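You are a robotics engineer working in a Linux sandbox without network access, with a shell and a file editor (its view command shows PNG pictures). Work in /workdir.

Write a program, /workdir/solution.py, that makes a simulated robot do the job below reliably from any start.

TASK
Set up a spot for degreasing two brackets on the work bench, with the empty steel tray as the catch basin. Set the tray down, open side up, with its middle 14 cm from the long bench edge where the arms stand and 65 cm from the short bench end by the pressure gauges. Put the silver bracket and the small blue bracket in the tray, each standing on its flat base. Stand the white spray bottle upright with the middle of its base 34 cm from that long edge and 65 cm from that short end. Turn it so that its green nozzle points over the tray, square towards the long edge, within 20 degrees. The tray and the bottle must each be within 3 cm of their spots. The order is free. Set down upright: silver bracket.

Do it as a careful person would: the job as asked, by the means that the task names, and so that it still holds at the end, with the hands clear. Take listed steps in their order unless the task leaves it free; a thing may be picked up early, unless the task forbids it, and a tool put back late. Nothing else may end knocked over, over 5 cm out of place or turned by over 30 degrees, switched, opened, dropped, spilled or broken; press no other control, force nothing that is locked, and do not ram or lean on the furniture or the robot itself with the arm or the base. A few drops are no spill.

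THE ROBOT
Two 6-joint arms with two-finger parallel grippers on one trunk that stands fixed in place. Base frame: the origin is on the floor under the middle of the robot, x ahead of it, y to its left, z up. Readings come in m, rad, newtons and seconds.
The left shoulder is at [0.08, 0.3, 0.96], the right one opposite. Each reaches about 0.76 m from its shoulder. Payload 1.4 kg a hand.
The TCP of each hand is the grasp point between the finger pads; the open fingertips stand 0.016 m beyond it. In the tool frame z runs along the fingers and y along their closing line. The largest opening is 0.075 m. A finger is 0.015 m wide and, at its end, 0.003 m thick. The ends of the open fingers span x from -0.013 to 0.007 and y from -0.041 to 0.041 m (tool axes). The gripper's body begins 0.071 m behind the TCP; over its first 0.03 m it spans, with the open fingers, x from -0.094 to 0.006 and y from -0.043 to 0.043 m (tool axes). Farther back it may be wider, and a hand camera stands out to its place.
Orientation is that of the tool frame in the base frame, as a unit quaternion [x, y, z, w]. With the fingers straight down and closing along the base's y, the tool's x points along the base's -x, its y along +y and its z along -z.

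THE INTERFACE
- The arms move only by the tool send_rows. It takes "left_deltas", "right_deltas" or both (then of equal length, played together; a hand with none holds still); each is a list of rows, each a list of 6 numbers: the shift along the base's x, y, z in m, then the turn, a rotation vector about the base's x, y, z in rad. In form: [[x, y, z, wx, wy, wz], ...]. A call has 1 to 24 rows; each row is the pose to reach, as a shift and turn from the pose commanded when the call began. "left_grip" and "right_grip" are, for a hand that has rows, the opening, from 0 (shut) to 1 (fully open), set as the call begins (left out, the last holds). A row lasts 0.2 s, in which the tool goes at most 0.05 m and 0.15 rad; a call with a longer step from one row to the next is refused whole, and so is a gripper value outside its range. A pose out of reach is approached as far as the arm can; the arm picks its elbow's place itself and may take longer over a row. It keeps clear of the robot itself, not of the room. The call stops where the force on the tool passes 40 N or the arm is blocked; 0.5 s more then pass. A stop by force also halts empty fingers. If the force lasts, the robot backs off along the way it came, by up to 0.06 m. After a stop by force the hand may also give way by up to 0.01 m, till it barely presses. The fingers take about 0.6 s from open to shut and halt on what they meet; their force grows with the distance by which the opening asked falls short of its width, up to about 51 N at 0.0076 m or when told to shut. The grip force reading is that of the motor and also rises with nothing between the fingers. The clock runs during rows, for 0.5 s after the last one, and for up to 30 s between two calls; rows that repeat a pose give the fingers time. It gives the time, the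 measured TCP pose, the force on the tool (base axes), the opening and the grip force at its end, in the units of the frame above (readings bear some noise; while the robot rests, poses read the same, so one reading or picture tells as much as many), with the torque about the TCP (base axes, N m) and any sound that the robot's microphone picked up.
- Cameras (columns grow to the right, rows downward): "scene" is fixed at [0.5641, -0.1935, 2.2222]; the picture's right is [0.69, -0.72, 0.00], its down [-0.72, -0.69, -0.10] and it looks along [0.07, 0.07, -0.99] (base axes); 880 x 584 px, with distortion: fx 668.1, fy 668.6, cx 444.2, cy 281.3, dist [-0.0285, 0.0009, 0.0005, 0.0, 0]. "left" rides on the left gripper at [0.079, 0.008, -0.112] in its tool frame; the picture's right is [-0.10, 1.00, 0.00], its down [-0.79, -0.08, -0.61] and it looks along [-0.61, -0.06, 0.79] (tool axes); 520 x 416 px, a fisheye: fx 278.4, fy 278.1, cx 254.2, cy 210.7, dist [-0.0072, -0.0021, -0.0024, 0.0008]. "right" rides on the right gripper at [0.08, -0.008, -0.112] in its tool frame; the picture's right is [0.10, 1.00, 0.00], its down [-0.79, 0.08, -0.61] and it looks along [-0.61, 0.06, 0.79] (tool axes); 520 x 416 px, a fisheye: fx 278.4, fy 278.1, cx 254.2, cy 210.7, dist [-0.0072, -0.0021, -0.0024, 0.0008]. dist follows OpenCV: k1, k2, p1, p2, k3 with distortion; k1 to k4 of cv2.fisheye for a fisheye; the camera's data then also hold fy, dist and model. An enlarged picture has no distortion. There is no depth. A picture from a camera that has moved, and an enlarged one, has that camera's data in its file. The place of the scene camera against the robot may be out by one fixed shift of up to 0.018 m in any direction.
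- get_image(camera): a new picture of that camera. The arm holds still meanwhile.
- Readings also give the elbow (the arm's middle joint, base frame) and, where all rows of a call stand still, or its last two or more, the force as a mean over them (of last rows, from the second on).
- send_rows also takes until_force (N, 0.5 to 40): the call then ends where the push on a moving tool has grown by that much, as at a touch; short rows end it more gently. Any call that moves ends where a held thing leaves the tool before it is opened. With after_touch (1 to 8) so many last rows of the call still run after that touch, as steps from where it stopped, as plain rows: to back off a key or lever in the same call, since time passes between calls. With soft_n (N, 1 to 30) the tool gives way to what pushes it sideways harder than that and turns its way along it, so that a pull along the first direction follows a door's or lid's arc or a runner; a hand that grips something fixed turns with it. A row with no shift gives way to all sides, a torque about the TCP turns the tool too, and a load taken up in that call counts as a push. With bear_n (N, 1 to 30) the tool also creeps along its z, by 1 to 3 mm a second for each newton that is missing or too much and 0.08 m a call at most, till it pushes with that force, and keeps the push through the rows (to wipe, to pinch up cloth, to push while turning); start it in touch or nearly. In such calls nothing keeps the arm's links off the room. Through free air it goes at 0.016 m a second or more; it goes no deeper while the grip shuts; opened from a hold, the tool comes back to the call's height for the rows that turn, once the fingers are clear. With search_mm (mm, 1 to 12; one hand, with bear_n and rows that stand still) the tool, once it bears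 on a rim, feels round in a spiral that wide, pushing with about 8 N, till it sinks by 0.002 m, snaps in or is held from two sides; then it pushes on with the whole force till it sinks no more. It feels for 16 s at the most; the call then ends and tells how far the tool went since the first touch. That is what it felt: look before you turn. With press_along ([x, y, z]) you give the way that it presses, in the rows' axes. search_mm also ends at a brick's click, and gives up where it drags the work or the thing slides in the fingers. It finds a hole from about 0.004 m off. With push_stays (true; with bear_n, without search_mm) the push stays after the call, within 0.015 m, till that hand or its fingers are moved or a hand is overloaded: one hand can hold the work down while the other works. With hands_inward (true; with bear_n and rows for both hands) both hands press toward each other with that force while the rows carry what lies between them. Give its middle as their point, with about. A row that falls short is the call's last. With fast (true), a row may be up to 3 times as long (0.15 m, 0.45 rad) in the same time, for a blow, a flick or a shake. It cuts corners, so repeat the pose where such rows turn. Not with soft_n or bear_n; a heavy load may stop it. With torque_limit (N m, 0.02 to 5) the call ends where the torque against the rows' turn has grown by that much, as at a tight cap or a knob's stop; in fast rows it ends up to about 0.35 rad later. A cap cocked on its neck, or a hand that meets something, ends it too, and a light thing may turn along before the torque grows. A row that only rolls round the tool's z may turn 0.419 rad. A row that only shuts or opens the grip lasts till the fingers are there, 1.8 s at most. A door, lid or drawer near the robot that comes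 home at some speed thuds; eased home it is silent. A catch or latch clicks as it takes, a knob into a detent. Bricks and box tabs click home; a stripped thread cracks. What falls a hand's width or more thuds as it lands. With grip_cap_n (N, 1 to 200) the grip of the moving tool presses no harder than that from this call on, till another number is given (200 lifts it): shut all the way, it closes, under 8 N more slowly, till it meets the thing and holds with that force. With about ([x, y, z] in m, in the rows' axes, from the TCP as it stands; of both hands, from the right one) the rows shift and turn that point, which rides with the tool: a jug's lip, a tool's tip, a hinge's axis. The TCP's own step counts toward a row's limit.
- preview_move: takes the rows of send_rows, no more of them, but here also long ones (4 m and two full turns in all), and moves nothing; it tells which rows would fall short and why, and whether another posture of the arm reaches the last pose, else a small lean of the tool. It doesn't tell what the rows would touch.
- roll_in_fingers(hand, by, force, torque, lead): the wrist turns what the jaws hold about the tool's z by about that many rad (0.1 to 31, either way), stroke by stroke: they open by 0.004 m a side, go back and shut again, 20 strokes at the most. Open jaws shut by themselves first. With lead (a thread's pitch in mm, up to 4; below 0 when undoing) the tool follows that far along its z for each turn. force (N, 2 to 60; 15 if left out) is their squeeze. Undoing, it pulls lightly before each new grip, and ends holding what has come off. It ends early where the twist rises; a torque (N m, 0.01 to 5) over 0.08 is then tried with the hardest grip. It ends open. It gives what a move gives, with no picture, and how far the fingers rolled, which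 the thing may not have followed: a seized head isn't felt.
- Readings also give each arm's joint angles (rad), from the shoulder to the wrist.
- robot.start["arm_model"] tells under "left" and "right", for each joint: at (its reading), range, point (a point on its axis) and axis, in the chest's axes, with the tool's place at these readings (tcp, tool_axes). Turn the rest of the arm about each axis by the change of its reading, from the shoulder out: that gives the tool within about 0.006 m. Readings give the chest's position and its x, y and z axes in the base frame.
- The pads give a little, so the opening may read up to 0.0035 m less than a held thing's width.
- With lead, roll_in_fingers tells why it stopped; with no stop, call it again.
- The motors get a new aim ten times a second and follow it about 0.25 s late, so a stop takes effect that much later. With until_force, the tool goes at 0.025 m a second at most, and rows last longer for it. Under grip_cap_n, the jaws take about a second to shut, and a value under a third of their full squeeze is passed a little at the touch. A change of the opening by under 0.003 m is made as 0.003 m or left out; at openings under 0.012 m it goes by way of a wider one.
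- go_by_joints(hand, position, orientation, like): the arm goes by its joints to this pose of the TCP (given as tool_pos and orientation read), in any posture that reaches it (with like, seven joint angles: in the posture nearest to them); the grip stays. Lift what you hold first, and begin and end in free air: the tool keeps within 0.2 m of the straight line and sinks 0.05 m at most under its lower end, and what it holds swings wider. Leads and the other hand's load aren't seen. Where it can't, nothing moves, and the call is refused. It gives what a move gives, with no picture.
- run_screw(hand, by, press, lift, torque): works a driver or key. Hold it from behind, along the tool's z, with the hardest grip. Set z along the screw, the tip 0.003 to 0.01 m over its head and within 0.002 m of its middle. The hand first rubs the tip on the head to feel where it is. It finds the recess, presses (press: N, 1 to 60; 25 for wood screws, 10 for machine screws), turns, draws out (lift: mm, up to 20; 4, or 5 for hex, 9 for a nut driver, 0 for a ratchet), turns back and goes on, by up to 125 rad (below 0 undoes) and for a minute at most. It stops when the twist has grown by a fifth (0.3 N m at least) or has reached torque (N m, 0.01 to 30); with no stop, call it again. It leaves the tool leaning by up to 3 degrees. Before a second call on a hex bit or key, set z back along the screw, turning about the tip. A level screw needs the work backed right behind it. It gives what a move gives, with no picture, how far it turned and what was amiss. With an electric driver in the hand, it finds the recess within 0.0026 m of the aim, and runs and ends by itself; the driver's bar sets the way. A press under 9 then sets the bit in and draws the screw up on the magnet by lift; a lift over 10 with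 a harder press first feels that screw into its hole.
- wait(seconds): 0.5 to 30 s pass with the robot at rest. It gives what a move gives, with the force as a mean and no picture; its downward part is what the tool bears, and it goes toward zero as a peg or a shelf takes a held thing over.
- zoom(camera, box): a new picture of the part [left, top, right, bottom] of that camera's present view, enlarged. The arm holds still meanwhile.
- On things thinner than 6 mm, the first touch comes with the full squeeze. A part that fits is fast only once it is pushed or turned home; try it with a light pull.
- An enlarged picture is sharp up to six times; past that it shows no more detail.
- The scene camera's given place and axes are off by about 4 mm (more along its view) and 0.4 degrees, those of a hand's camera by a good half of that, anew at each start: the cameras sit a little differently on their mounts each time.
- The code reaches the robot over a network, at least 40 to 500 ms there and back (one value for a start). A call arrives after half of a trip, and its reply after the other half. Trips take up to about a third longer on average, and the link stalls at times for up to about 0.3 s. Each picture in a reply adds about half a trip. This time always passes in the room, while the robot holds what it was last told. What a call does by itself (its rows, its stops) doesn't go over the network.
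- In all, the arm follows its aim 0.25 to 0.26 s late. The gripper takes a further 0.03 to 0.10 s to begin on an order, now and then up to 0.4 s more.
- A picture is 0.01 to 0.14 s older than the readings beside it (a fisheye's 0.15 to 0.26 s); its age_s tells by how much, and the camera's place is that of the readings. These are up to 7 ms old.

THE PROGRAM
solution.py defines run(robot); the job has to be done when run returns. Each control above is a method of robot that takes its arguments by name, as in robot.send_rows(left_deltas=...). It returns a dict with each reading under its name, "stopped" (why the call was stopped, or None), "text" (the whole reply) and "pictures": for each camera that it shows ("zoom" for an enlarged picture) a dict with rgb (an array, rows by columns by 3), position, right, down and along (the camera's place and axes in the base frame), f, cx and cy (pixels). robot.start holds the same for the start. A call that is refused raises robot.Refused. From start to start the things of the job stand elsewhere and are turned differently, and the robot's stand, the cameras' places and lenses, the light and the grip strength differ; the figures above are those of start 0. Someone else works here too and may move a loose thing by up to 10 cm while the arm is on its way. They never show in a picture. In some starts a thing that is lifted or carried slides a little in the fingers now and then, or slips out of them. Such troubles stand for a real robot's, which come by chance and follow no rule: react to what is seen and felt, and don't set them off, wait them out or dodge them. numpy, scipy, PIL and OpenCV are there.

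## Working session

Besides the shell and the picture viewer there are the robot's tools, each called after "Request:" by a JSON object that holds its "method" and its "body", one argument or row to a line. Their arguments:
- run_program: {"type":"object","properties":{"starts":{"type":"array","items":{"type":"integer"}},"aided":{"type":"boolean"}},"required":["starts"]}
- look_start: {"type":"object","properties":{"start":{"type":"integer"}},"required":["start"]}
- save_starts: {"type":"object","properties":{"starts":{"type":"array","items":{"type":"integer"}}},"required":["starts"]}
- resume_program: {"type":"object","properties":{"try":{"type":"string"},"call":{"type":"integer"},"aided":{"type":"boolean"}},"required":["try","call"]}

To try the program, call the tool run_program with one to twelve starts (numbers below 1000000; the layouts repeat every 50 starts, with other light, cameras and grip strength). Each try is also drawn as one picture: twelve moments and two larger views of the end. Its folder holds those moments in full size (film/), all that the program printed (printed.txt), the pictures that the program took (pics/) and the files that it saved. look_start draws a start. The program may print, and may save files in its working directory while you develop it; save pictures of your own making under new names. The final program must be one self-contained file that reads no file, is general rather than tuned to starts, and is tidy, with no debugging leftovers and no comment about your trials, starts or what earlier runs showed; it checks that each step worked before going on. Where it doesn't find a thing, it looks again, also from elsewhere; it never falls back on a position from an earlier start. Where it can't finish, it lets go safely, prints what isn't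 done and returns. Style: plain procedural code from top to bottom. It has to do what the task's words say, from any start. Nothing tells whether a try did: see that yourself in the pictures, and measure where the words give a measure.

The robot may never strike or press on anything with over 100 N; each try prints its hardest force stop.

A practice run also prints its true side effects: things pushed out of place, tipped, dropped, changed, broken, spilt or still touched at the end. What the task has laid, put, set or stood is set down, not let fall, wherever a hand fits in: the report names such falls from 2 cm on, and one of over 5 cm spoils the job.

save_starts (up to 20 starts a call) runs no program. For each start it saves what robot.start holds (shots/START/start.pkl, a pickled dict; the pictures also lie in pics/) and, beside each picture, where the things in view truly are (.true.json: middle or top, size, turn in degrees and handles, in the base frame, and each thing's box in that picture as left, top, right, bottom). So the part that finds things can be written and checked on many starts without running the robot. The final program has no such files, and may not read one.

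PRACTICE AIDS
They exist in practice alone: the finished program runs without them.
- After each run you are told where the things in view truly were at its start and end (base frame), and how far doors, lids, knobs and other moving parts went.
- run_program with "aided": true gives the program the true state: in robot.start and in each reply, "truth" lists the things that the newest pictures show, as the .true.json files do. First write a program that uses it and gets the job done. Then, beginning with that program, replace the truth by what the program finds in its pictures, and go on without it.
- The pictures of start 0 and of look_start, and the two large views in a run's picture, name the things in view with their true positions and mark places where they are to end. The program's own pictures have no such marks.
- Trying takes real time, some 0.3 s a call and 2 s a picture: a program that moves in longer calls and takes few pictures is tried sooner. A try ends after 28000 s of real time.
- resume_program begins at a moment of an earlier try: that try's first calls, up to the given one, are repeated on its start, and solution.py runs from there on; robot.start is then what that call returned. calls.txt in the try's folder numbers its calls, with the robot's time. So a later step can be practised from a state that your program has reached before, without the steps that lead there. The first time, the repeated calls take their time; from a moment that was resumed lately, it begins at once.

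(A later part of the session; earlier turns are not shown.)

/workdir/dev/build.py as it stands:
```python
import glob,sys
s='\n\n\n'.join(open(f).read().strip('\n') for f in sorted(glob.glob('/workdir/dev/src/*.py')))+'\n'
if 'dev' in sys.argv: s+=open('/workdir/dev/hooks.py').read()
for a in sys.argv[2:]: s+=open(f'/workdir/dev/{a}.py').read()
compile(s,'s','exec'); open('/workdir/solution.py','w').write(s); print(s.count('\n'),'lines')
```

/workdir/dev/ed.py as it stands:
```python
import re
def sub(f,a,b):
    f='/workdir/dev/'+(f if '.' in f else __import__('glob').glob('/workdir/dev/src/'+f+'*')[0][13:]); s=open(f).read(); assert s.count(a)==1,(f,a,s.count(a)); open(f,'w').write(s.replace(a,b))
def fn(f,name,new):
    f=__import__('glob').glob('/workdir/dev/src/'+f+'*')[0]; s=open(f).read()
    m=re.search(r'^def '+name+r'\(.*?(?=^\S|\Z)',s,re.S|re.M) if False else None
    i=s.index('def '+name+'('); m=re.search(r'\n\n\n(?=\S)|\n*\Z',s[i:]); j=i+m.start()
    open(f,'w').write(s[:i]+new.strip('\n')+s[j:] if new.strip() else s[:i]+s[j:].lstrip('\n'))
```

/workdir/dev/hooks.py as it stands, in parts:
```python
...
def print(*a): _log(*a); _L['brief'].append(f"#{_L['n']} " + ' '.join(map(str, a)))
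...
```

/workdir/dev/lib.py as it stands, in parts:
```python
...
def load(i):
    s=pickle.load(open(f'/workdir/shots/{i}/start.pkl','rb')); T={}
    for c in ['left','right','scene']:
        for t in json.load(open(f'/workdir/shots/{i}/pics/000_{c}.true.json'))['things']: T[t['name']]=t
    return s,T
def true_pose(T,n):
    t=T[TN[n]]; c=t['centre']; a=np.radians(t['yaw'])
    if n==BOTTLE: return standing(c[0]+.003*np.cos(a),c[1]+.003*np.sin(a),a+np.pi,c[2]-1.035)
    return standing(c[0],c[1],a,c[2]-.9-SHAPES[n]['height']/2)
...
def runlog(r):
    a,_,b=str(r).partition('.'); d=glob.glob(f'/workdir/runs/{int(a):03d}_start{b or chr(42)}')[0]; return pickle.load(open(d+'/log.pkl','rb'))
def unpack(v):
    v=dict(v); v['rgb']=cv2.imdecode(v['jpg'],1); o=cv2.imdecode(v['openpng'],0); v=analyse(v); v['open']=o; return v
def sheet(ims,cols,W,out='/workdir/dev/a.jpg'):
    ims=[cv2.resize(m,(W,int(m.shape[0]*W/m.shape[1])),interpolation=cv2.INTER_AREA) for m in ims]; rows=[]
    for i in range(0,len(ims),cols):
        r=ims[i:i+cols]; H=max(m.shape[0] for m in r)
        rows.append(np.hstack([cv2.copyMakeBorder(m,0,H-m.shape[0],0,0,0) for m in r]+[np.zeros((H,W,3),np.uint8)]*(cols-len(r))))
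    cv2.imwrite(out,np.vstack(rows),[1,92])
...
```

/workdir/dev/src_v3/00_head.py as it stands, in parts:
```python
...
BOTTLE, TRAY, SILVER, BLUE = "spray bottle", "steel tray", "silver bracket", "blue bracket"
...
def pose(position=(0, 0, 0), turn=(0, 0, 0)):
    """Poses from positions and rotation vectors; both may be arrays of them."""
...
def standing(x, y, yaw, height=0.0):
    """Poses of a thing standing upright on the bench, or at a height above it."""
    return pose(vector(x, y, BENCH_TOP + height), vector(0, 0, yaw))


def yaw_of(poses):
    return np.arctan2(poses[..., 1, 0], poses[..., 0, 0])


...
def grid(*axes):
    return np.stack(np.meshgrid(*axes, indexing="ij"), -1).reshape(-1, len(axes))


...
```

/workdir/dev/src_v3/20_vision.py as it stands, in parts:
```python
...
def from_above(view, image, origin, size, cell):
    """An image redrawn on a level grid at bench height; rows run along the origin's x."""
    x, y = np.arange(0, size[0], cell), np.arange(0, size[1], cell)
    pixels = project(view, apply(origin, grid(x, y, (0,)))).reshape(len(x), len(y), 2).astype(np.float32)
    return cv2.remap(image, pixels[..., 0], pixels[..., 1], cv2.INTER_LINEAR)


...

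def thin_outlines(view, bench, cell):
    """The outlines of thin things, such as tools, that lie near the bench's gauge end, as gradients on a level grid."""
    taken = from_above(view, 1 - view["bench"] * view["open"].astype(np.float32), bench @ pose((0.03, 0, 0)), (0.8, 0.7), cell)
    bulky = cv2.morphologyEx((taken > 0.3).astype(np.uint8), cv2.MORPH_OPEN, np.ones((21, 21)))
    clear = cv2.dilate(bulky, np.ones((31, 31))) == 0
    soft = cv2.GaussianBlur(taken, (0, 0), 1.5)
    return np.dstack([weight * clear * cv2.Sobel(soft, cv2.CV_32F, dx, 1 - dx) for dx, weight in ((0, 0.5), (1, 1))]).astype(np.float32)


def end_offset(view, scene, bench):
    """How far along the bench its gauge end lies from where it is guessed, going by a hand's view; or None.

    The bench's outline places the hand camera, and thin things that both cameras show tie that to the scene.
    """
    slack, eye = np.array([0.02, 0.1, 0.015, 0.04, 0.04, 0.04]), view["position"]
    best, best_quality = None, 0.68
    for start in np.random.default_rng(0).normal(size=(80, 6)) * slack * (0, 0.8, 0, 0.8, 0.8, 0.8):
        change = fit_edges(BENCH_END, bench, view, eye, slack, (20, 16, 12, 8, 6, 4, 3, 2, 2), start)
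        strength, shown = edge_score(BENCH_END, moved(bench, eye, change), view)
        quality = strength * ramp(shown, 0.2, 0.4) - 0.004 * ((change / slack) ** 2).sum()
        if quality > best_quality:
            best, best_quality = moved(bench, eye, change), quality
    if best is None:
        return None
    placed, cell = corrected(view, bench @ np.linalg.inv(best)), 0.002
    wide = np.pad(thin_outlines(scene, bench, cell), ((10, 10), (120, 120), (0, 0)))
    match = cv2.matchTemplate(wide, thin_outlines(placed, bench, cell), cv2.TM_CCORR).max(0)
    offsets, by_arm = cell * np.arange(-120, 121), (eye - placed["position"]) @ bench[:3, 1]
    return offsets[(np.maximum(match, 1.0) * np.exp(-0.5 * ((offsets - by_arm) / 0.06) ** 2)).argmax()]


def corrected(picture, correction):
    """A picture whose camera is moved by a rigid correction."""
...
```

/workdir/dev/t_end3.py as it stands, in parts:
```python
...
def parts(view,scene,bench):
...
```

View /workdir/dev/a.jpg

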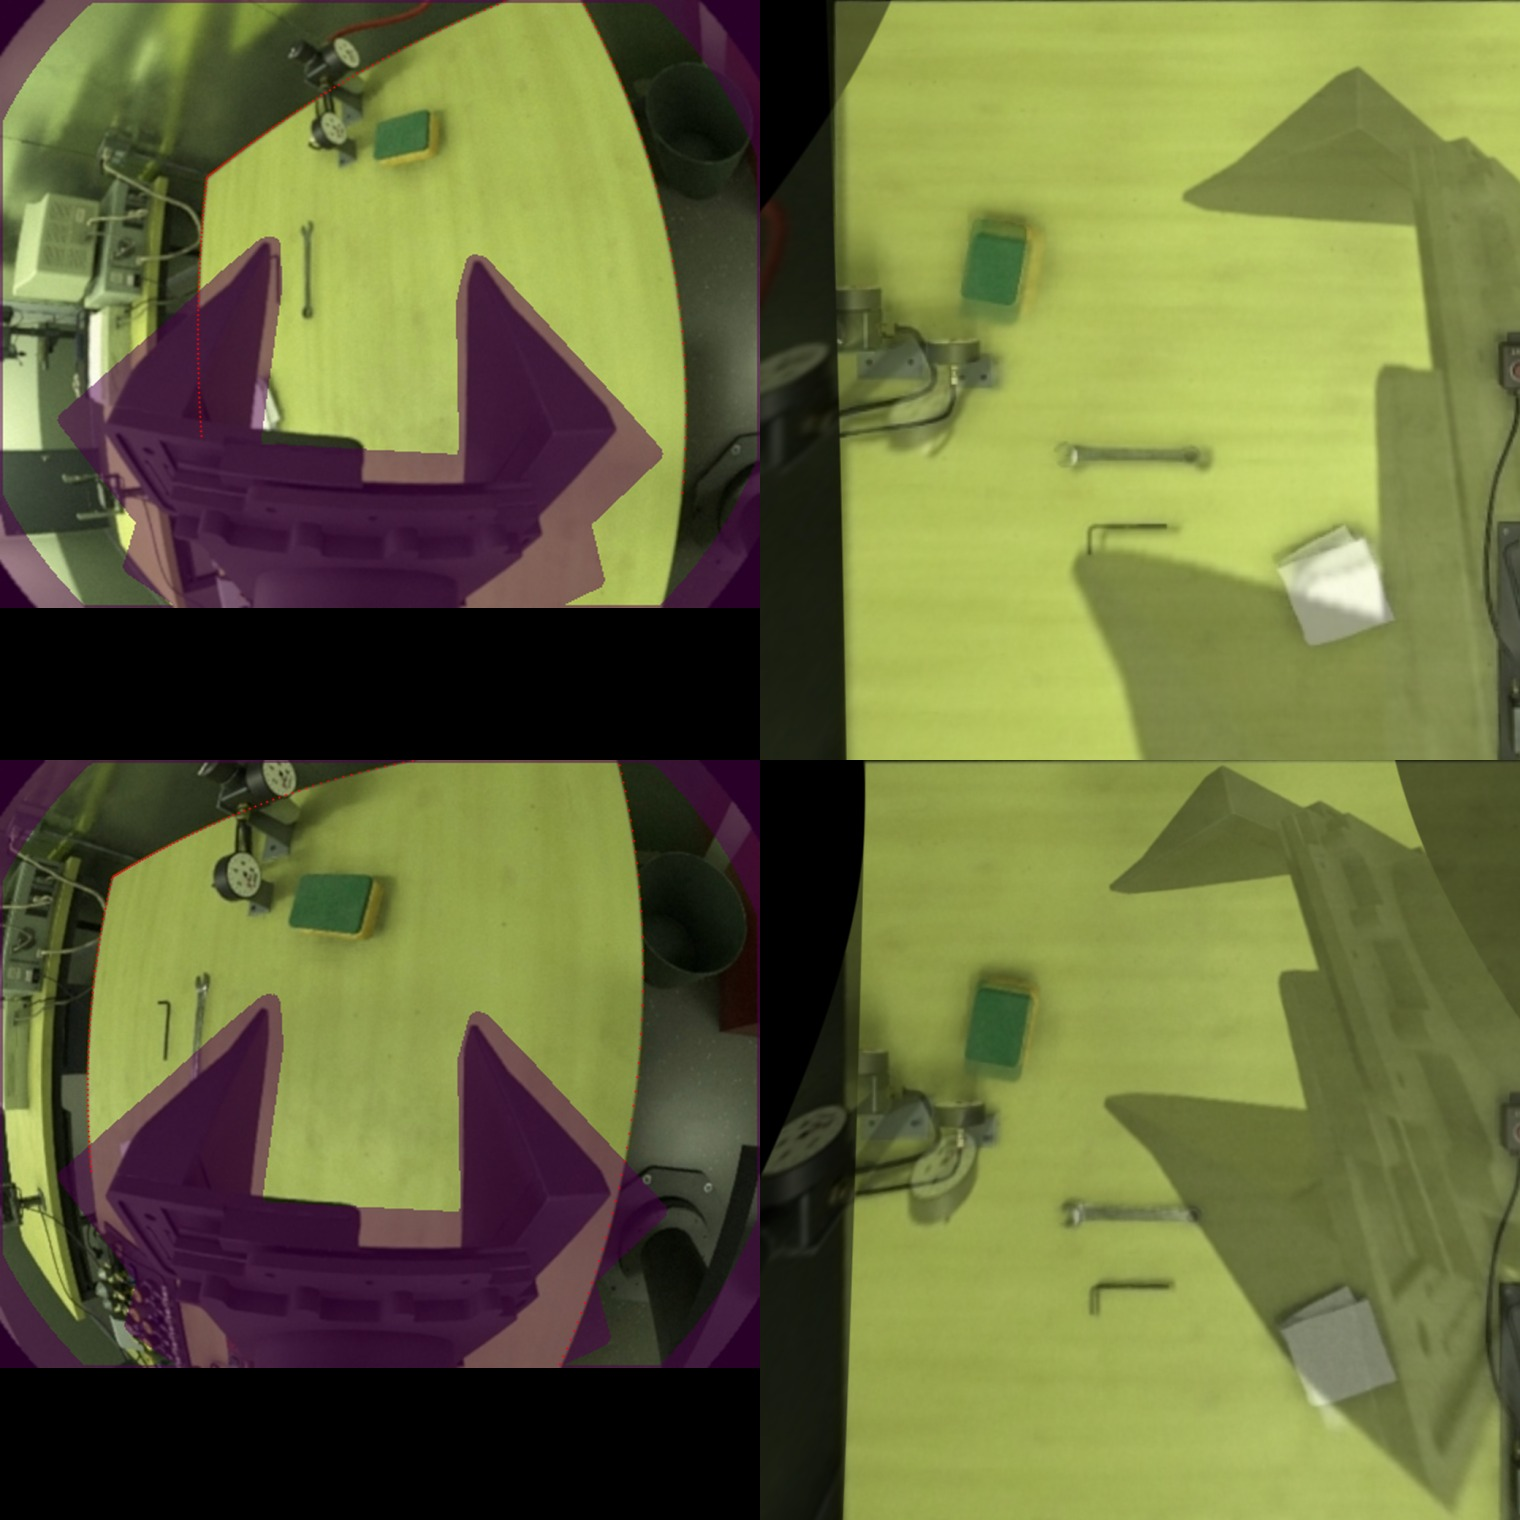

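```bash
cd /workdir/dev; cat > t_end4.py <<'E'
from t_end3 import *
import os
C={}
if os.path.exists('end.pkl'): C=pickle.load(open('end.pkl','rb'))
def case(r):
    L=runlog(r); V=L['views'][0]; v=unpack(V['view']); sc=unpack(V['scene']); fx,fy,_=V['truth']['work bench front']['top']
    e=(V['places'][BLUE]-true_pose(V['truth'],BLUE))[:2,3]; true=standing(fx-.13+e[0],fy-.815+e[1],yaw_of(V['bench']))
    if r not in C:
        C[r]=parts(v,sc,V['bench'])[0]; pickle.dump(C,open('end.pkl','wb'))
    c=corrected(v,V['bench']@np.linalg.inv(C[r]))
    return v,c,sc,V['bench'],(true-V['bench'])[1,3],(v['position']-c['position'])@V['bench'][:3,1]
if __name__=='__main__':
  ims=[]
  for r in sys.argv[1:]:
    v,c,sc,b,true,arm=case(r)
    for w,o in ((c,b),(sc,b@pose((0,true,0)))):
        t=thin_outlines(w,o,.002); rgb=from_above(w,w['rgb'],o@pose((.03,0,0)),(.8,.7),.002)[...,::-1]
        im=np.clip(rgb*.6+np.abs(t).sum(2)[...,None]*np.array([0,0,200]),0,255).astype(np.uint8)
        ims.append(cv2.resize(im[80:340,:330],None,fx=2,fy=2,interpolation=cv2.INTER_CUBIC))
  sheet(ims,2,660)
E
python t_end4.py 21.31 16.30
```

```text
(no output)
```

View /workdir/dev/a.jpg

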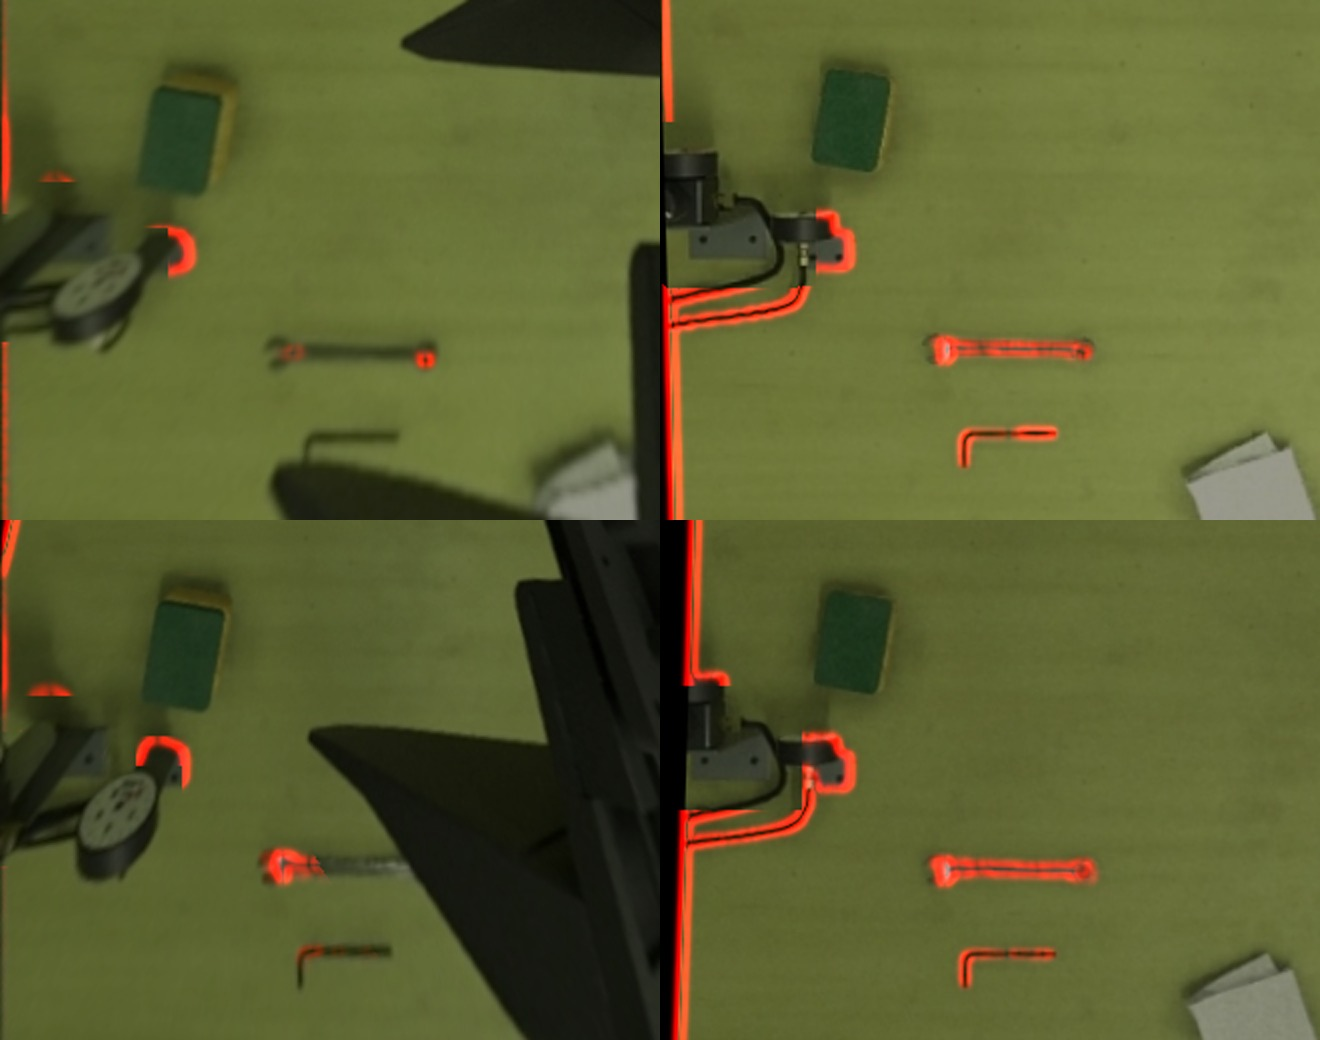

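```bash
cd /workdir/dev; cat > t_end5.py <<'E'
from t_end4 import *
def outl(view,bench,cell,wx=.5,dil=21,sig=1.5):
    origin, size = bench @ pose((0.03, 0.05, 0)), (0.8, 0.65)
    taken = from_above(view, view["bench"] * view["open"].astype(np.float32), origin, size, cell) < 0.7
    bulky = cv2.morphologyEx(np.pad(taken,20,'edge').astype(np.uint8), cv2.MORPH_OPEN, np.ones((15, 15)))[20:-20,20:-20]
    clear = cv2.dilate(bulky, np.ones((dil, dil))) == 0
    light = cv2.GaussianBlur(from_above(view, view["light"], origin, size, cell), (0, 0), sig)
    return np.dstack([weight * clear * np.clip(cv2.Sobel(light, cv2.CV_32F, dx, 1 - dx),-.4,.4) for dx, weight in ((0, wx), (1, 1))]).astype(np.float32)
ims=[]
for r in sys.argv[1:]:
    v,c,sc,b,true,arm=case(r); cell=.002; out=[]
    for kw in (dict(),dict(wx=.25),dict(dil=31),dict(sig=1.0)):
        a,s=outl(c,b,cell,**kw),outl(sc,b,cell,**kw)
        match=cv2.matchTemplate(np.pad(s,((10,10),(120,120),(0,0))),a,cv2.TM_CCORR); m=match.max(0); offsets=cell*np.arange(-120,121)
        j=(np.maximum(m,1.)*np.exp(-.5*((offsets-arm)/.06)**2)).argmax(); sec=np.where(abs(np.arange(241)-j)>5,m,0)
        out.append(f'{(offsets[j]-true)*1000:4.0f} pk{m[j]:5.1f} s{sec.max()/m[j]:.2f}')
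    print(r,'true',round(true*1000),'arm',round((arm-true)*1000),'|',' | '.join(out))
    if len(ims)<8:
      for w,o in ((c,b),(sc,b@pose((0,true,0)))):
        t=outl(w,o,.002); rgb=from_above(w,w['rgb'],o@pose((.03,.05,0)),(.8,.65),.002)[...,::-1]
        ims.append(np.clip(rgb*.6+np.abs(t).sum(2)[...,None]*np.array([0,0,500]),0,255).astype(np.uint8))
sheet(ims,4,330)
E
python t_end5.py 21.31 16.30 16.25 16.33 17.33 15.18 15.25 15.30 15.31 15.33 15.36
```

```text
21.31 true 16 arm -17 |   -4 pk 90.7 s0.62 |   -4 pk 56.3 s0.41 |   -4 pk 83.1 s0.60 |   -4 pk 92.5 s0.60
16.30 true -12 arm -27 |    4 pk106.8 s0.34 |    4 pk 75.6 s0.18 |    4 pk 89.7 s0.33 |    6 pk107.7 s0.32
16.25 true 38 arm -8 |   -6 pk101.1 s0.31 |   -6 pk 74.8 s0.20 |   -6 pk 96.3 s0.28 |   -6 pk101.9 s0.28
16.33 true -13 arm -11 |   -1 pk129.5 s0.47 |   -1 pk 85.9 s0.27 |   -1 pk120.7 s0.47 |   -1 pk125.6 s0.45
17.33 true -13 arm -12 |   -1 pk129.2 s0.48 |   -1 pk 85.6 s0.28 |   -1 pk124.3 s0.47 |   -1 pk124.7 s0.47
15.18 true -3 arm 2 |   -1 pk179.9 s0.57 |   -1 pk122.4 s0.42 |   -1 pk160.6 s0.54 |   -1 pk177.6 s0.55
15.25 true 128 arm -26 |  -12 pk116.4 s0.37 |  -12 pk 80.1 s0.22 |  -12 pk106.9 s0.36 |  -12 pk117.2 s0.35
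15.30 true 80 arm -60 |   -4 pk143.3 s0.39 |   -4 pk100.9 s0.19 |   -4 pk133.8 s0.35 |   -4 pk138.3 s0.37
15.31 true 9 arm -9 |   -1 pk169.7 s0.66 |   -1 pk111.0 s0.56 |   -1 pk149.2 s0.60 |   -1 pk166.2 s0.64
15.33 true -14 arm -18 |   -4 pk131.1 s0.47 |   -4 pk 86.7 s0.27 |   -4 pk129.0 s0.46 |   -4 pk125.9 s0.46
15.36 true -3 arm -25 |   -3 pk179.1 s0.45 |   -3 pk127.2 s0.27 |   -3 pk164.8 s0.43 |   -3 pk176.5 s0.43
```

View /workdir/dev/a.jpg

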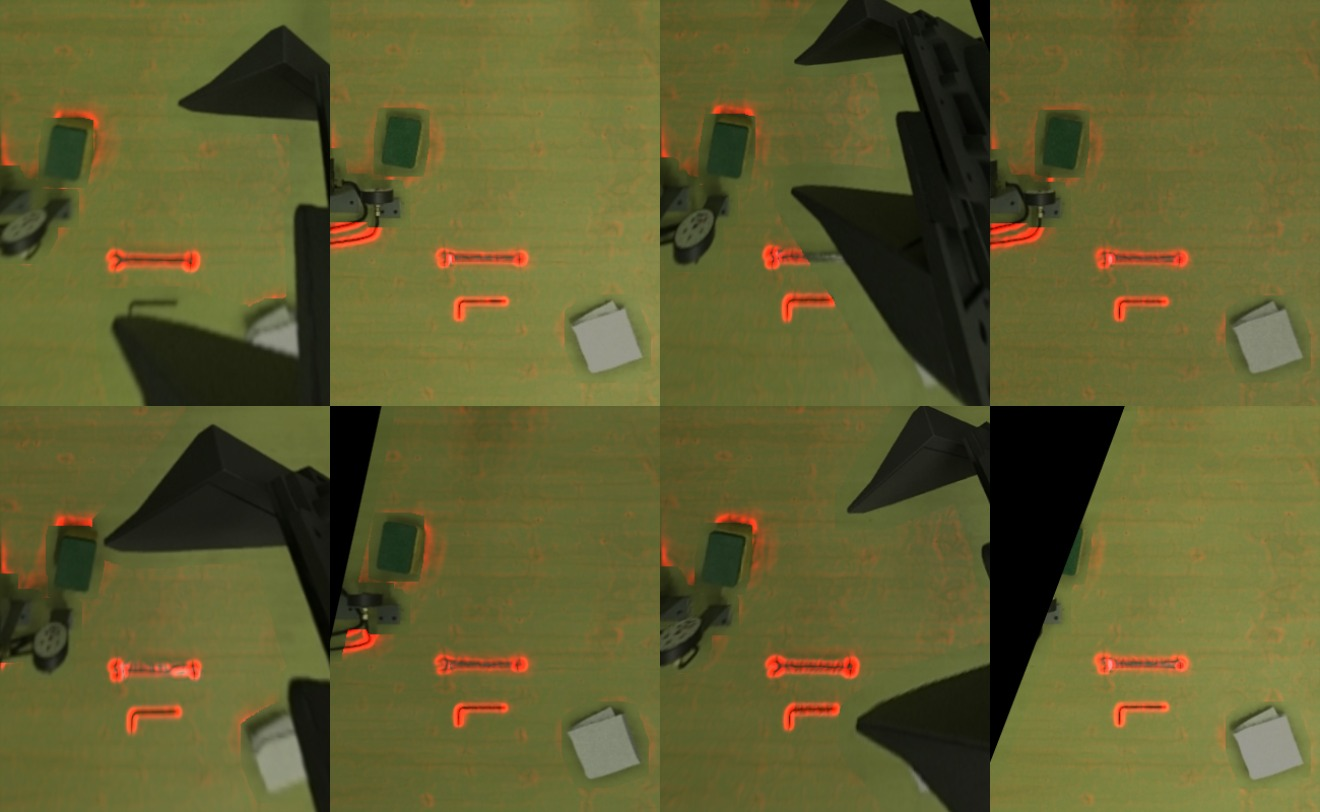

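```bash
cd /workdir/dev; python - <<'E'
from ed import *
fn('20','thin_outlines','''
def thin_outlines(view, bench, cell):
    """The outlines of thin things, such as tools, that lie near the bench's gauge end, as gradients on a level grid."""
    area = bench @ pose((0.03, 0.05, 0)), (0.8, 0.65), cell
    taken = from_above(view, view["bench"] * view["open"].astype(np.float32), *area) < 0.7
    bulky = cv2.morphologyEx(np.pad(taken, 20, "edge").astype(np.uint8), cv2.MORPH_OPEN, np.ones((15, 15)))[20:-20, 20:-20]
    clear = cv2.dilate(bulky, np.ones((27, 27))) == 0
    light = cv2.GaussianBlur(from_above(view, view["light"], *area), (0, 0), 1.5)
    gradients = [weight * clear * np.clip(cv2.Sobel(light, cv2.CV_32F, dx, 1 - dx), -0.4, 0.4) for dx, weight in ((0, 0.25), (1, 1))]
    return np.dstack(gradients).astype(np.float32)
''')
sub('20','np.maximum(match, 1.0)','np.maximum(match, 12.0)')
E
cat > t_end6.py <<'E'
from t_end4 import *
for r in sys.argv[1:]:
    v,c,sc,b,true,arm=case(r); print(r, round((end_offset(v,sc,b)-true)*1000),end='; ')
E
python t_end6.py 21.31 16.30 16.25 16.33 17.33 15.18 15.25 15.30 15.31 15.33 15.36; python build.py dev
```

```text
21.31 -4; 16.30 4; 16.25 -6; 16.33 -1; 17.33 -1; 15.18 -1; 15.25 -12; 15.30 -4; 15.31 -1; 15.33 -4; 15.36 -3; 1698 lines
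```

Request:
{"method": "run_program", "body": {
  "starts": [37,38,39,81,80,75,83,61],
  "aided": true
}}

```text
start 37: the program ran to its end; ended at 273 s after 185 calls; force stops 0; side effects: none; picture: runs/022_start37/film.png
truly, at the start (base frame, m): steel parts tray middle [0.681, 0.202, 0.911], turned -90.0 degrees; work bench front top [0.51, -0.08, 0.9], turned -90.0 degrees; plain bracket middle [0.416, 0.298, 0.919], turned -31.0 degrees; parts tray top [0.681, 0.202, 0.903], turned -90.0 degrees; small blue bracket middle [0.428, 0.115, 0.919], turned 44.0 degrees; spray bottle middle [0.436, -0.049, 1.035], turned 50.0 degrees; work bench top [0.9, -0.43, 0.9], turned -90.0 degrees; hose offcut middle [0.634, 0.48, 0.905], turned -90.0 degrees
truly, at the end (base frame, m): steel parts tray middle [0.52, -0.248, 0.911], turned -90.0 degrees; work bench front top [0.51, -0.08, 0.9], turned -90.0 degrees; plain bracket middle [0.514, -0.202, 0.923], turned -45.0 degrees; parts tray top [0.52, -0.248, 0.903], turned -90.0 degrees; small blue bracket middle [0.515, -0.294, 0.923], turned 0.0 degrees; spray bottle middle [0.718, -0.247, 1.035], turned 2.0 degrees; work bench top [0.9, -0.43, 0.9], turned -90.0 degrees; hose offcut middle [0.634, 0.48, 0.905], turned -90.0 degrees
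truly, parts that move: spray bottle trigger turns from 0 (shut) to 20 (open) degrees: -0 at the start, -0 to -0 on the way, -0 at the end; air vent button slides from 0 (shut) to 3 (open) mm: -0 at the start, -0 to -0 on the way, -0 at the end; air start button slides from 0 (shut) to 3 (open) mm: -0 at the start, -0 to -0 on the way, -0 at the end; lift platen slides from 0 (shut) to 100 (open) mm: 100 at the start, 100 to 100 on the way, 100 at the end; pusher slides from 0 (shut) to 112 (open) mm: 0 at the start, 0 to 0 on the way, 0 at the end; clamp jaw slides from 0 (shut) to 58 (open) mm: 0 at the start, 0 to 0 on the way, 0 at the end; lift lever turns from -25 (shut) to 25 (open) degrees: 25 at the start, 25 to 25 on the way, 25 at the end; lift speed knob turns from 0 (shut) to 180 (open) degrees: 90 at the start, 90 to 90 on the way, 90 at the end
#8 spot [-0.  6.] | #8 spray  r FIN c0 p100 h0 | #42 steel  l FIN c8 p50 h16 | #49 The steel tray wasn't set down as planned: the hand camera doesn't show it where it was. | #55 steel  l FIN c7 p54 h16 | #93 blue b r FIN c1 p35 h42 | #138 silver l FIN c6 p57 h42 | #185 The job is done. | #185 OK T2 B3 2deg

start 38: the program ran to its end; ended at 294 s after 225 calls; force stops 0; side effects: none; picture: runs/022_start38/film.png
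truly, at the start (base frame, m): steel parts tray middle [0.69, 0.143, 0.911], turned -90.0 degrees; work bench front top [0.46, -0.13, 0.9], turned -90.0 degrees; plain bracket middle [0.392, 0.244, 0.919], turned -32.0 degrees; parts tray top [0.69, 0.143, 0.903], turned -90.0 degrees; small blue bracket middle [0.459, -0.015, 0.919], turned 36.0 degrees; spray bottle middle [0.416, -0.126, 1.035], turned 50.0 degrees; work bench top [0.85, -0.48, 0.9], turned -90.0 degrees; hose offcut middle [0.562, 0.43, 0.905], turned -90.0 degrees; spray bottle trigger middle [0.393, -0.154, 1.125], turned to -0.0 degrees (shut 0.0, open 20.0); spacer block middle [0.732, 0.3, 0.912], turned -102.0 degrees
truly, at the end (base frame, m): steel parts tray middle [0.471, -0.298, 0.911], turned -105.0 degrees; work bench front top [0.46, -0.13, 0.9], turned -90.0 degrees; plain bracket middle [0.482, -0.248, 0.923], turned -46.0 degrees; parts tray top [0.471, -0.298, 0.903], turned -105.0 degrees; small blue bracket middle [0.457, -0.341, 0.923], turned -14.0 degrees; spray bottle middle [0.667, -0.292, 1.035], turned 1.0 degrees; work bench top [0.85, -0.48, 0.9], turned -90.0 degrees; hose offcut middle [0.562, 0.43, 0.905], turned -90.0 degrees; spray bottle trigger middle [0.63, -0.292, 1.125], turned to -0.0 degrees (shut 0.0, open 20.0)
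truly, parts that move: spray bottle trigger turns from 0 (shut) to 20 (open) degrees: -0 at the start, -0 to -0 on the way, -0 at the end; air vent button slides from 0 (shut) to 3 (open) mm: -0 at the start, -0 to -0 on the way, -0 at the end; air start button slides from 0 (shut) to 3 (open) mm: -0 at the start, -0 to -0 on the way, -0 at the end; lift platen slides from 0 (shut) to 100 (open) mm: 100 at the start, 100 to 100 on the way, 100 at the end; pusher slides from 0 (shut) to 112 (open) mm: 0 at the start, 0 to 0 on the way, 0 at the end; clamp jaw slides from 0 (shut) to 58 (open) mm: 0 at the start, 0 to 0 on the way, 0 at the end; lift lever turns from -25 (shut) to 25 (open) degrees: 25 at the start, 25 to 25 on the way, 25 at the end; line gauge needle turns from 0 (shut) to 270 (open) degrees: -0 at the start, -0 to -0 on the way, -0 at the end
#8 spot [-1.  6.] | #8 spray  r FIN c0 p100 h0 | #40 blue b r rel c5 p24 h16 | #85 steel  l FIN c9 p54 h16 | #124 blue b r FIN c1 p24 h42 | #132 The blue bracket wasn't set down as planned: the hand camera doesn't show it where it was. | #138 blue b r FIN c1 p35 h42 | #176 silver l FIN c7 p57 h42 | #225 The job is done. | #225 OK T2 B8 1deg

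start 39: the program ran to its end; ended at 328 s after 227 calls; force stops 0; side effects: none; picture: runs/022_start39/film.png
truly, at the start (base frame, m): steel parts tray middle [0.527, 0.246, 0.911], turned -90.0 degrees; work bench front top [0.46, -0.13, 0.9], turned -90.0 degrees; plain bracket middle [0.381, 0.28, 0.919], turned 138.0 degrees; parts tray top [0.527, 0.246, 0.903], turned -90.0 degrees; small blue bracket middle [0.412, 0.148, 0.919], turned -10.0 degrees; spray bottle middle [0.578, -0.026, 1.035], turned 50.0 degrees; work bench top [0.85, -0.48, 0.9], turned -90.0 degrees; hose offcut middle [0.546, 0.43, 0.905], turned -90.0 degrees; spacer block middle [0.716, 0.3, 0.912], turned -102.0 degrees; spray bottle trigger middle [0.555, -0.054, 1.125], turned to -0.0 degrees (shut 0.0, open 20.0)
truly, at the end (base frame, m): steel parts tray middle [0.473, -0.296, 0.911], turned -90.0 degrees; work bench front top [0.46, -0.13, 0.9], turned -90.0 degrees; plain bracket middle [0.473, -0.253, 0.923], turned -179.0 degrees; parts tray top [0.473, -0.296, 0.903], turned -90.0 degrees; small blue bracket middle [0.472, -0.343, 0.923], turned 0.0 degrees; spray bottle middle [0.668, -0.294, 1.035], turned 2.0 degrees; work bench top [0.85, -0.48, 0.9], turned -90.0 degrees; hose offcut middle [0.546, 0.43, 0.905], turned -90.0 degrees; spray bottle trigger middle [0.632, -0.295, 1.125], turned to -0.0 degrees (shut 0.0, open 20.0)
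truly, parts that move: spray bottle trigger turns from 0 (shut) to 20 (open) degrees: -0 at the start, -0 to -0 on the way, -0 at the end; air vent button slides from 0 (shut) to 3 (open) mm: -0 at the start, -0 to -0 on the way, -0 at the end; air start button slides from 0 (shut) to 3 (open) mm: -0 at the start, -0 to -0 on the way, -0 at the end; lift platen slides from 0 (shut) to 100 (open) mm: 100 at the start, 100 to 100 on the way, 100 at the end; pusher slides from 0 (shut) to 112 (open) mm: 0 at the start, 0 to 0 on the way, 0 at the end
#8 spot [1. 8.] | #8 spray  r FIN c0 p100 h0 | #41 steel  r FIN c8 p57 h16 | #86 blue b r FIN c2 p52 h42 | #139 silver l rel c6 p35 h16 | #184 silver r FIN c1 p24 h42 | #227 The job is done. | #227 OK T5 B6 2deg

start 81: the program ran to its end; ended at 460 s after 356 calls; force stops 0; side effects: none; picture: runs/022_start81/film.png
truly, at the start (base frame, m): steel parts tray middle [0.744, 0.054, 0.911], turned -90.0 degrees; work bench front top [0.46, -0.23, 0.9], turned -90.0 degrees; plain bracket middle [0.427, 0.026, 0.919], turned 35.0 degrees; parts tray top [0.744, 0.054, 0.903], turned -90.0 degrees; small blue bracket middle [0.396, -0.097, 0.919], turned -40.0 degrees; spray bottle middle [0.512, -0.1, 1.035], turned 50.0 degrees; work bench top [0.85, -0.58, 0.9], turned -90.0 degrees; hose offcut middle [0.596, 0.33, 0.905], turned -90.0 degrees; pusher middle [0.675, 0.463, 0.921], slid to 0.0 (shut 0.0, open 0.112); spray bottle trigger middle [0.489, -0.128, 1.125], turned to -0.0 degrees (shut 0.0, open 20.0)
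truly, at the end (base frame, m): steel parts tray middle [0.47, -0.405, 0.911], turned -90.0 degrees; work bench front top [0.46, -0.23, 0.9], turned -90.0 degrees; plain bracket middle [0.472, -0.453, 0.923], turned 0.0 degrees; parts tray top [0.47, -0.405, 0.903], turned -90.0 degrees; small blue bracket middle [0.47, -0.358, 0.923], turned 0.0 degrees; spray bottle middle [0.667, -0.398, 1.035], turned 1.0 degrees; work bench top [0.85, -0.58, 0.9], turned -90.0 degrees; spray bottle trigger middle [0.63, -0.399, 1.125], turned to -0.0 degrees (shut 0.0, open 20.0); hose offcut middle [0.596, 0.33, 0.905], turned -90.0 degrees
truly, parts that move: pusher slides from 0 (shut) to 112 (open) mm: 0 at the start, 0 to 0 on the way, 0 at the end; spray bottle trigger turns from 0 (shut) to 20 (open) degrees: -0 at the start, -0 to -0 on the way, -0 at the end; air vent button slides from 0 (shut) to 3 (open) mm: -0 at the start, -0 to -0 on the way, -0 at the end; air start button slides from 0 (shut) to 3 (open) mm: -0 at the start, -0 to -0 on the way, -0 at the end; lift platen slides from 0 (shut) to 100 (open) mm: 100 at the start, 100 to 100 on the way, 100 at the end; clamp jaw slides from 0 (shut) to 58 (open) mm: 0 at the start, 0 to 0 on the way, 0 at the end; lift lever turns from -25 (shut) to 25 (open) degrees: 25 at the start, 25 to 25 on the way, 25 at the end; regulator knob turns from 0 (shut) to 180 (open) degrees: 120 at the start, 120 to 120 on the way, 120 at the end
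#8 spot [ 1. -3.] | #8 spray  r FIN c0 p100 h0 | #43 silver r rel c6 p24 h16 | #91 blue b r rel c10 p24 h56 | #138 steel  l rel c14 p57 h16 | #171 steel  r FIN c2 p44 h16 | #190 The steel tray wasn't set down as planned: stopped in row 1 (right hand): the held thing left the tool; the commanded pose is now the measured one. | #195 steel  r FIN c2 p24 h16 | #230 silver r FIN c1 p24 h42 | #249 The silver bracket wasn't set down as planned: stopped in row 4 (right hand): the held thing left the tool; the commanded pose is now the measured one. | #255 silver r FIN c2 p24 h42 | #272 The silver bracket wasn't set down as planned: stopped in row 4 (right hand): the held thing left the tool; the commanded pose is now the measured one. | #277 blue b r FIN c2 p35 h42 | #320 silver r FIN c3 p35 h42 | #356 The job is done. | #356 OK T5 B2 1deg

start 80: the program ran to its end; ended at 217 s after 162 calls; force stops 0; side effects: none; picture: runs/022_start80/film.png
truly, at the start (base frame, m): steel parts tray middle [0.727, 0.259, 0.911], turned -90.0 degrees; work bench front top [0.46, -0.03, 0.9], turned -90.0 degrees; plain bracket middle [0.371, 0.141, 0.919], turned 67.0 degrees; parts tray top [0.727, 0.259, 0.903], turned -90.0 degrees; small blue bracket middle [0.438, 0.13, 0.919], turned -65.0 degrees; spray bottle middle [0.546, 0.072, 1.035], turned 50.0 degrees; work bench top [0.85, -0.38, 0.9], turned -90.0 degrees; spray bottle trigger middle [0.523, 0.044, 1.125], turned to -0.0 degrees (shut 0.0, open 20.0); hose offcut middle [0.559, 0.53, 0.905], turned -90.0 degrees
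truly, at the end (base frame, m): steel parts tray middle [0.469, -0.198, 0.911], turned -90.0 degrees; work bench front top [0.46, -0.03, 0.9], turned -90.0 degrees; plain bracket middle [0.469, -0.244, 0.923], turned 0.0 degrees; parts tray top [0.469, -0.198, 0.903], turned -90.0 degrees; small blue bracket middle [0.463, -0.154, 0.923], turned -29.0 degrees; spray bottle middle [0.668, -0.198, 1.035], turned 1.0 degrees; work bench top [0.85, -0.38, 0.9], turned -90.0 degrees; hose offcut middle [0.559, 0.53, 0.905], turned -90.0 degrees; spray bottle trigger middle [0.632, -0.199, 1.125], turned to -0.0 degrees (shut 0.0, open 20.0)
truly, parts that move: spray bottle trigger turns from 0 (shut) to 20 (open) degrees: -0 at the start, -0 to -0 on the way, -0 at the end; air vent button slides from 0 (shut) to 3 (open) mm: -0 at the start, -0 to -0 on the way, -0 at the end; air start button slides from 0 (shut) to 3 (open) mm: -0 at the start, -0 to -0 on the way, -0 at the end; lift platen slides from 0 (shut) to 100 (open) mm: 100 at the start, 100 to 100 on the way, 100 at the end; pusher slides from 0 (shut) to 112 (open) mm: 0 at the start, 0 to 0 on the way, 0 at the end; clamp jaw slides from 0 (shut) to 58 (open) mm: 0 at the start, 0 to 0 on the way, 0 at the end; lift lever turns from -25 (shut) to 25 (open) degrees: 25 at the start, 25 to 25 on the way, 25 at the end
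#8 spot [1. 7.] | #8 spray  r FIN c0 p100 h0 | #41 steel  l FIN c4 p50 h42 | #78 silver r FIN c2 p35 h42 | #121 blue b l FIN c2 p45 h42 | #162 The job is done. | #162 OK T2 B2 1deg

start 75: the program ran to its end; ended at 277 s after 202 calls; force stops 0; side effects: none; picture: runs/022_start75/film.png
truly, at the start (base frame, m): steel parts tray middle [0.697, 0.257, 0.911], turned -90.0 degrees; work bench front top [0.46, -0.03, 0.9], turned -90.0 degrees; plain bracket middle [0.421, 0.346, 0.919], turned 17.0 degrees; parts tray top [0.697, 0.257, 0.903], turned -90.0 degrees; small blue bracket middle [0.539, 0.168, 0.919], turned -18.0 degrees; spray bottle middle [0.56, 0.046, 1.035], turned 50.0 degrees; work bench top [0.85, -0.38, 0.9], turned -90.0 degrees; hose offcut middle [0.556, 0.53, 0.905], turned -90.0 degrees; spray bottle trigger middle [0.537, 0.018, 1.125], turned to -0.0 degrees (shut 0.0, open 20.0); spacer block middle [0.726, 0.4, 0.912], turned -102.0 degrees
truly, at the end (base frame, m): steel parts tray middle [0.471, -0.199, 0.911], turned -90.0 degrees; work bench front top [0.46, -0.03, 0.9], turned -90.0 degrees; plain bracket middle [0.473, -0.251, 0.923], turned -45.0 degrees; parts tray top [0.471, -0.199, 0.903], turned -90.0 degrees; small blue bracket middle [0.467, -0.154, 0.923], turned -30.0 degrees; spray bottle middle [0.672, -0.194, 1.035], turned 2.0 degrees; work bench top [0.85, -0.38, 0.9], turned -90.0 degrees; hose offcut middle [0.556, 0.53, 0.905], turned -90.0 degrees; spray bottle trigger middle [0.636, -0.195, 1.125], turned to -0.0 degrees (shut 0.0, open 20.0)
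truly, parts that move: spray bottle trigger turns from 0 (shut) to 20 (open) degrees: -0 at the start, -0 to -0 on the way, -0 at the end; air vent button slides from 0 (shut) to 3 (open) mm: -0 at the start, -0 to -0 on the way, -0 at the end; air start button slides from 0 (shut) to 3 (open) mm: -0 at the start, -0 to -0 on the way, -0 at the end; lift platen slides from 0 (shut) to 100 (open) mm: 100 at the start, 100 to 100 on the way, 100 at the end; pusher slides from 0 (shut) to 112 (open) mm: 0 at the start, 0 to 0 on the way, 0 at the end; lift lever turns from -25 (shut) to 25 (open) degrees: 25 at the start, 25 to 25 on the way, 25 at the end; clamp jaw slides from 0 (shut) to 58 (open) mm: 0 at the start, 0 to 0 on the way, 0 at the end; lift speed knob turns from 0 (shut) to 180 (open) degrees: 90 at the start, 90 to 90 on the way, 90 at the end
#8 spot [2. 5.] | #8 spray  r FIN c0 p100 h0 | #40 blue b l rel c8 p24 h16 | #76 steel  l FIN c4 p50 h16 | #113 blue b l FIN c3 p45 h42 | #155 silver l FIN c7 p57 h42 | #202 The job is done. | #202 OK T1 B8 2deg

start 83: the program ran to its end; ended at 367 s after 257 calls; force stops 0; side effects: none; picture: runs/022_start83/film.png
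truly, at the start (base frame, m): steel parts tray middle [0.639, 0.274, 0.911], turned -90.0 degrees; work bench front top [0.51, -0.08, 0.9], turned -90.0 degrees; plain bracket middle [0.425, 0.266, 0.919], turned 154.0 degrees; parts tray top [0.639, 0.274, 0.903], turned -90.0 degrees; small blue bracket middle [0.592, 0.058, 0.919], turned -67.0 degrees; spray bottle middle [0.494, -0.002, 1.035], turned 50.0 degrees; work bench top [0.9, -0.43, 0.9], turned -90.0 degrees; hose offcut middle [0.627, 0.48, 0.905], turned -90.0 degrees
truly, at the end (base frame, m): steel parts tray middle [0.519, -0.244, 0.911], turned -104.0 degrees; work bench front top [0.51, -0.08, 0.9], turned -90.0 degrees; plain bracket middle [0.531, -0.206, 0.923], turned 134.0 degrees; parts tray top [0.519, -0.244, 0.903], turned -104.0 degrees; small blue bracket middle [0.506, -0.285, 0.923], turned 165.0 degrees; spray bottle middle [0.718, -0.237, 1.035], turned 1.0 degrees; work bench top [0.9, -0.43, 0.9], turned -90.0 degrees; hose offcut middle [0.627, 0.48, 0.905], turned -90.0 degrees
truly, parts that move: spray bottle trigger turns from 0 (shut) to 20 (open) degrees: -0 at the start, -0 to -0 on the way, -0 at the end; air vent button slides from 0 (shut) to 3 (open) mm: -0 at the start, -0 to -0 on the way, -0 at the end; air start button slides from 0 (shut) to 3 (open) mm: -0 at the start, -0 to -0 on the way, -0 at the end; lift platen slides from 0 (shut) to 100 (open) mm: 100 at the start, 100 to 100 on the way, 100 at the end; pusher slides from 0 (shut) to 112 (open) mm: 0 at the start, 0 to 0 on the way, 0 at the end; clamp jaw slides from 0 (shut) to 58 (open) mm: 0 at the start, 0 to 0 on the way, 0 at the end; lift lever turns from -25 (shut) to 25 (open) degrees: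 25 at the start, 25 to 25 on the way, 25 at the end; lift speed knob turns from 0 (shut) to 180 (open) degrees: 90 at the start, 90 to 90 on the way, 90 at the end
#8 spot [-0.  9.] | #8 spray  r FIN c0 p100 h0 | #42 blue b r rel c14 p57 h16 | #57 The blue bracket wasn't set down as planned: the fingers missed it. | #62 blue b r rel c16 p57 h16 | #79 The blue bracket wasn't set down as planned: the fingers missed it. | #84 blue b r rel c18 p52 h16 | #131 steel  l FIN c7 p50 h16 | #170 blue b r FIN c1 p24 h42 | #208 silver l FIN c5 p57 h42 | #257 The job is done. | #257 OK T6 B13 1deg

start 61: the program ran to its end; ended at 264 s after 165 calls; force stops 0; side effects: none; picture: runs/022_start61/film.png
truly, at the start (base frame, m): steel parts tray middle [0.656, 0.146, 0.911], turned -90.0 degrees; work bench front top [0.51, -0.08, 0.9], turned -90.0 degrees; plain bracket middle [0.414, 0.119, 0.919], turned 69.0 degrees; parts tray top [0.656, 0.146, 0.903], turned -90.0 degrees; small blue bracket middle [0.55, 0.067, 0.919], turned 91.0 degrees; spray bottle middle [0.533, -0.057, 1.035], turned 50.0 degrees; work bench top [0.9, -0.43, 0.9], turned -90.0 degrees; hose offcut middle [0.633, 0.48, 0.905], turned -90.0 degrees
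truly, at the end (base frame, m): steel parts tray middle [0.521, -0.243, 0.911], turned -105.0 degrees; work bench front top [0.51, -0.08, 0.9], turned -90.0 degrees; plain bracket middle [0.509, -0.284, 0.923], turned -13.0 degrees; parts tray top [0.521, -0.243, 0.903], turned -105.0 degrees; small blue bracket middle [0.534, -0.196, 0.923], turned -15.0 degrees; spray bottle middle [0.719, -0.249, 1.035], turned 2.0 degrees; work bench top [0.9, -0.43, 0.9], turned -90.0 degrees; hose offcut middle [0.633, 0.48, 0.905], turned -90.0 degrees
truly, parts that move: spray bottle trigger turns from 0 (shut) to 20 (open) degrees: -0 at the start, -0 to -0 on the way, -0 at the end; air vent button slides from 0 (shut) to 3 (open) mm: -0 at the start, -0 to -0 on the way, -0 at the end; air start button slides from 0 (shut) to 3 (open) mm: -0 at the start, -0 to -0 on the way, -0 at the end; lift platen slides from 0 (shut) to 100 (open) mm: 100 at the start, 100 to 100 on the way, 100 at the end; pusher slides from 0 (shut) to 112 (open) mm: 0 at the start, 0 to 0 on the way, 0 at the end; clamp jaw slides from 0 (shut) to 58 (open) mm: 0 at the start, 0 to 0 on the way, 0 at the end
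#8 spot [0. 6.] | #8 spray  r FIN c0 p100 h0 | #41 steel  l FIN c8 p54 h16 | #78 silver r FIN c1 p35 h42 | #122 blue b r FIN c5 p52 h42 | #165 The job is done. | #165 OK T7 B2 2deg
```

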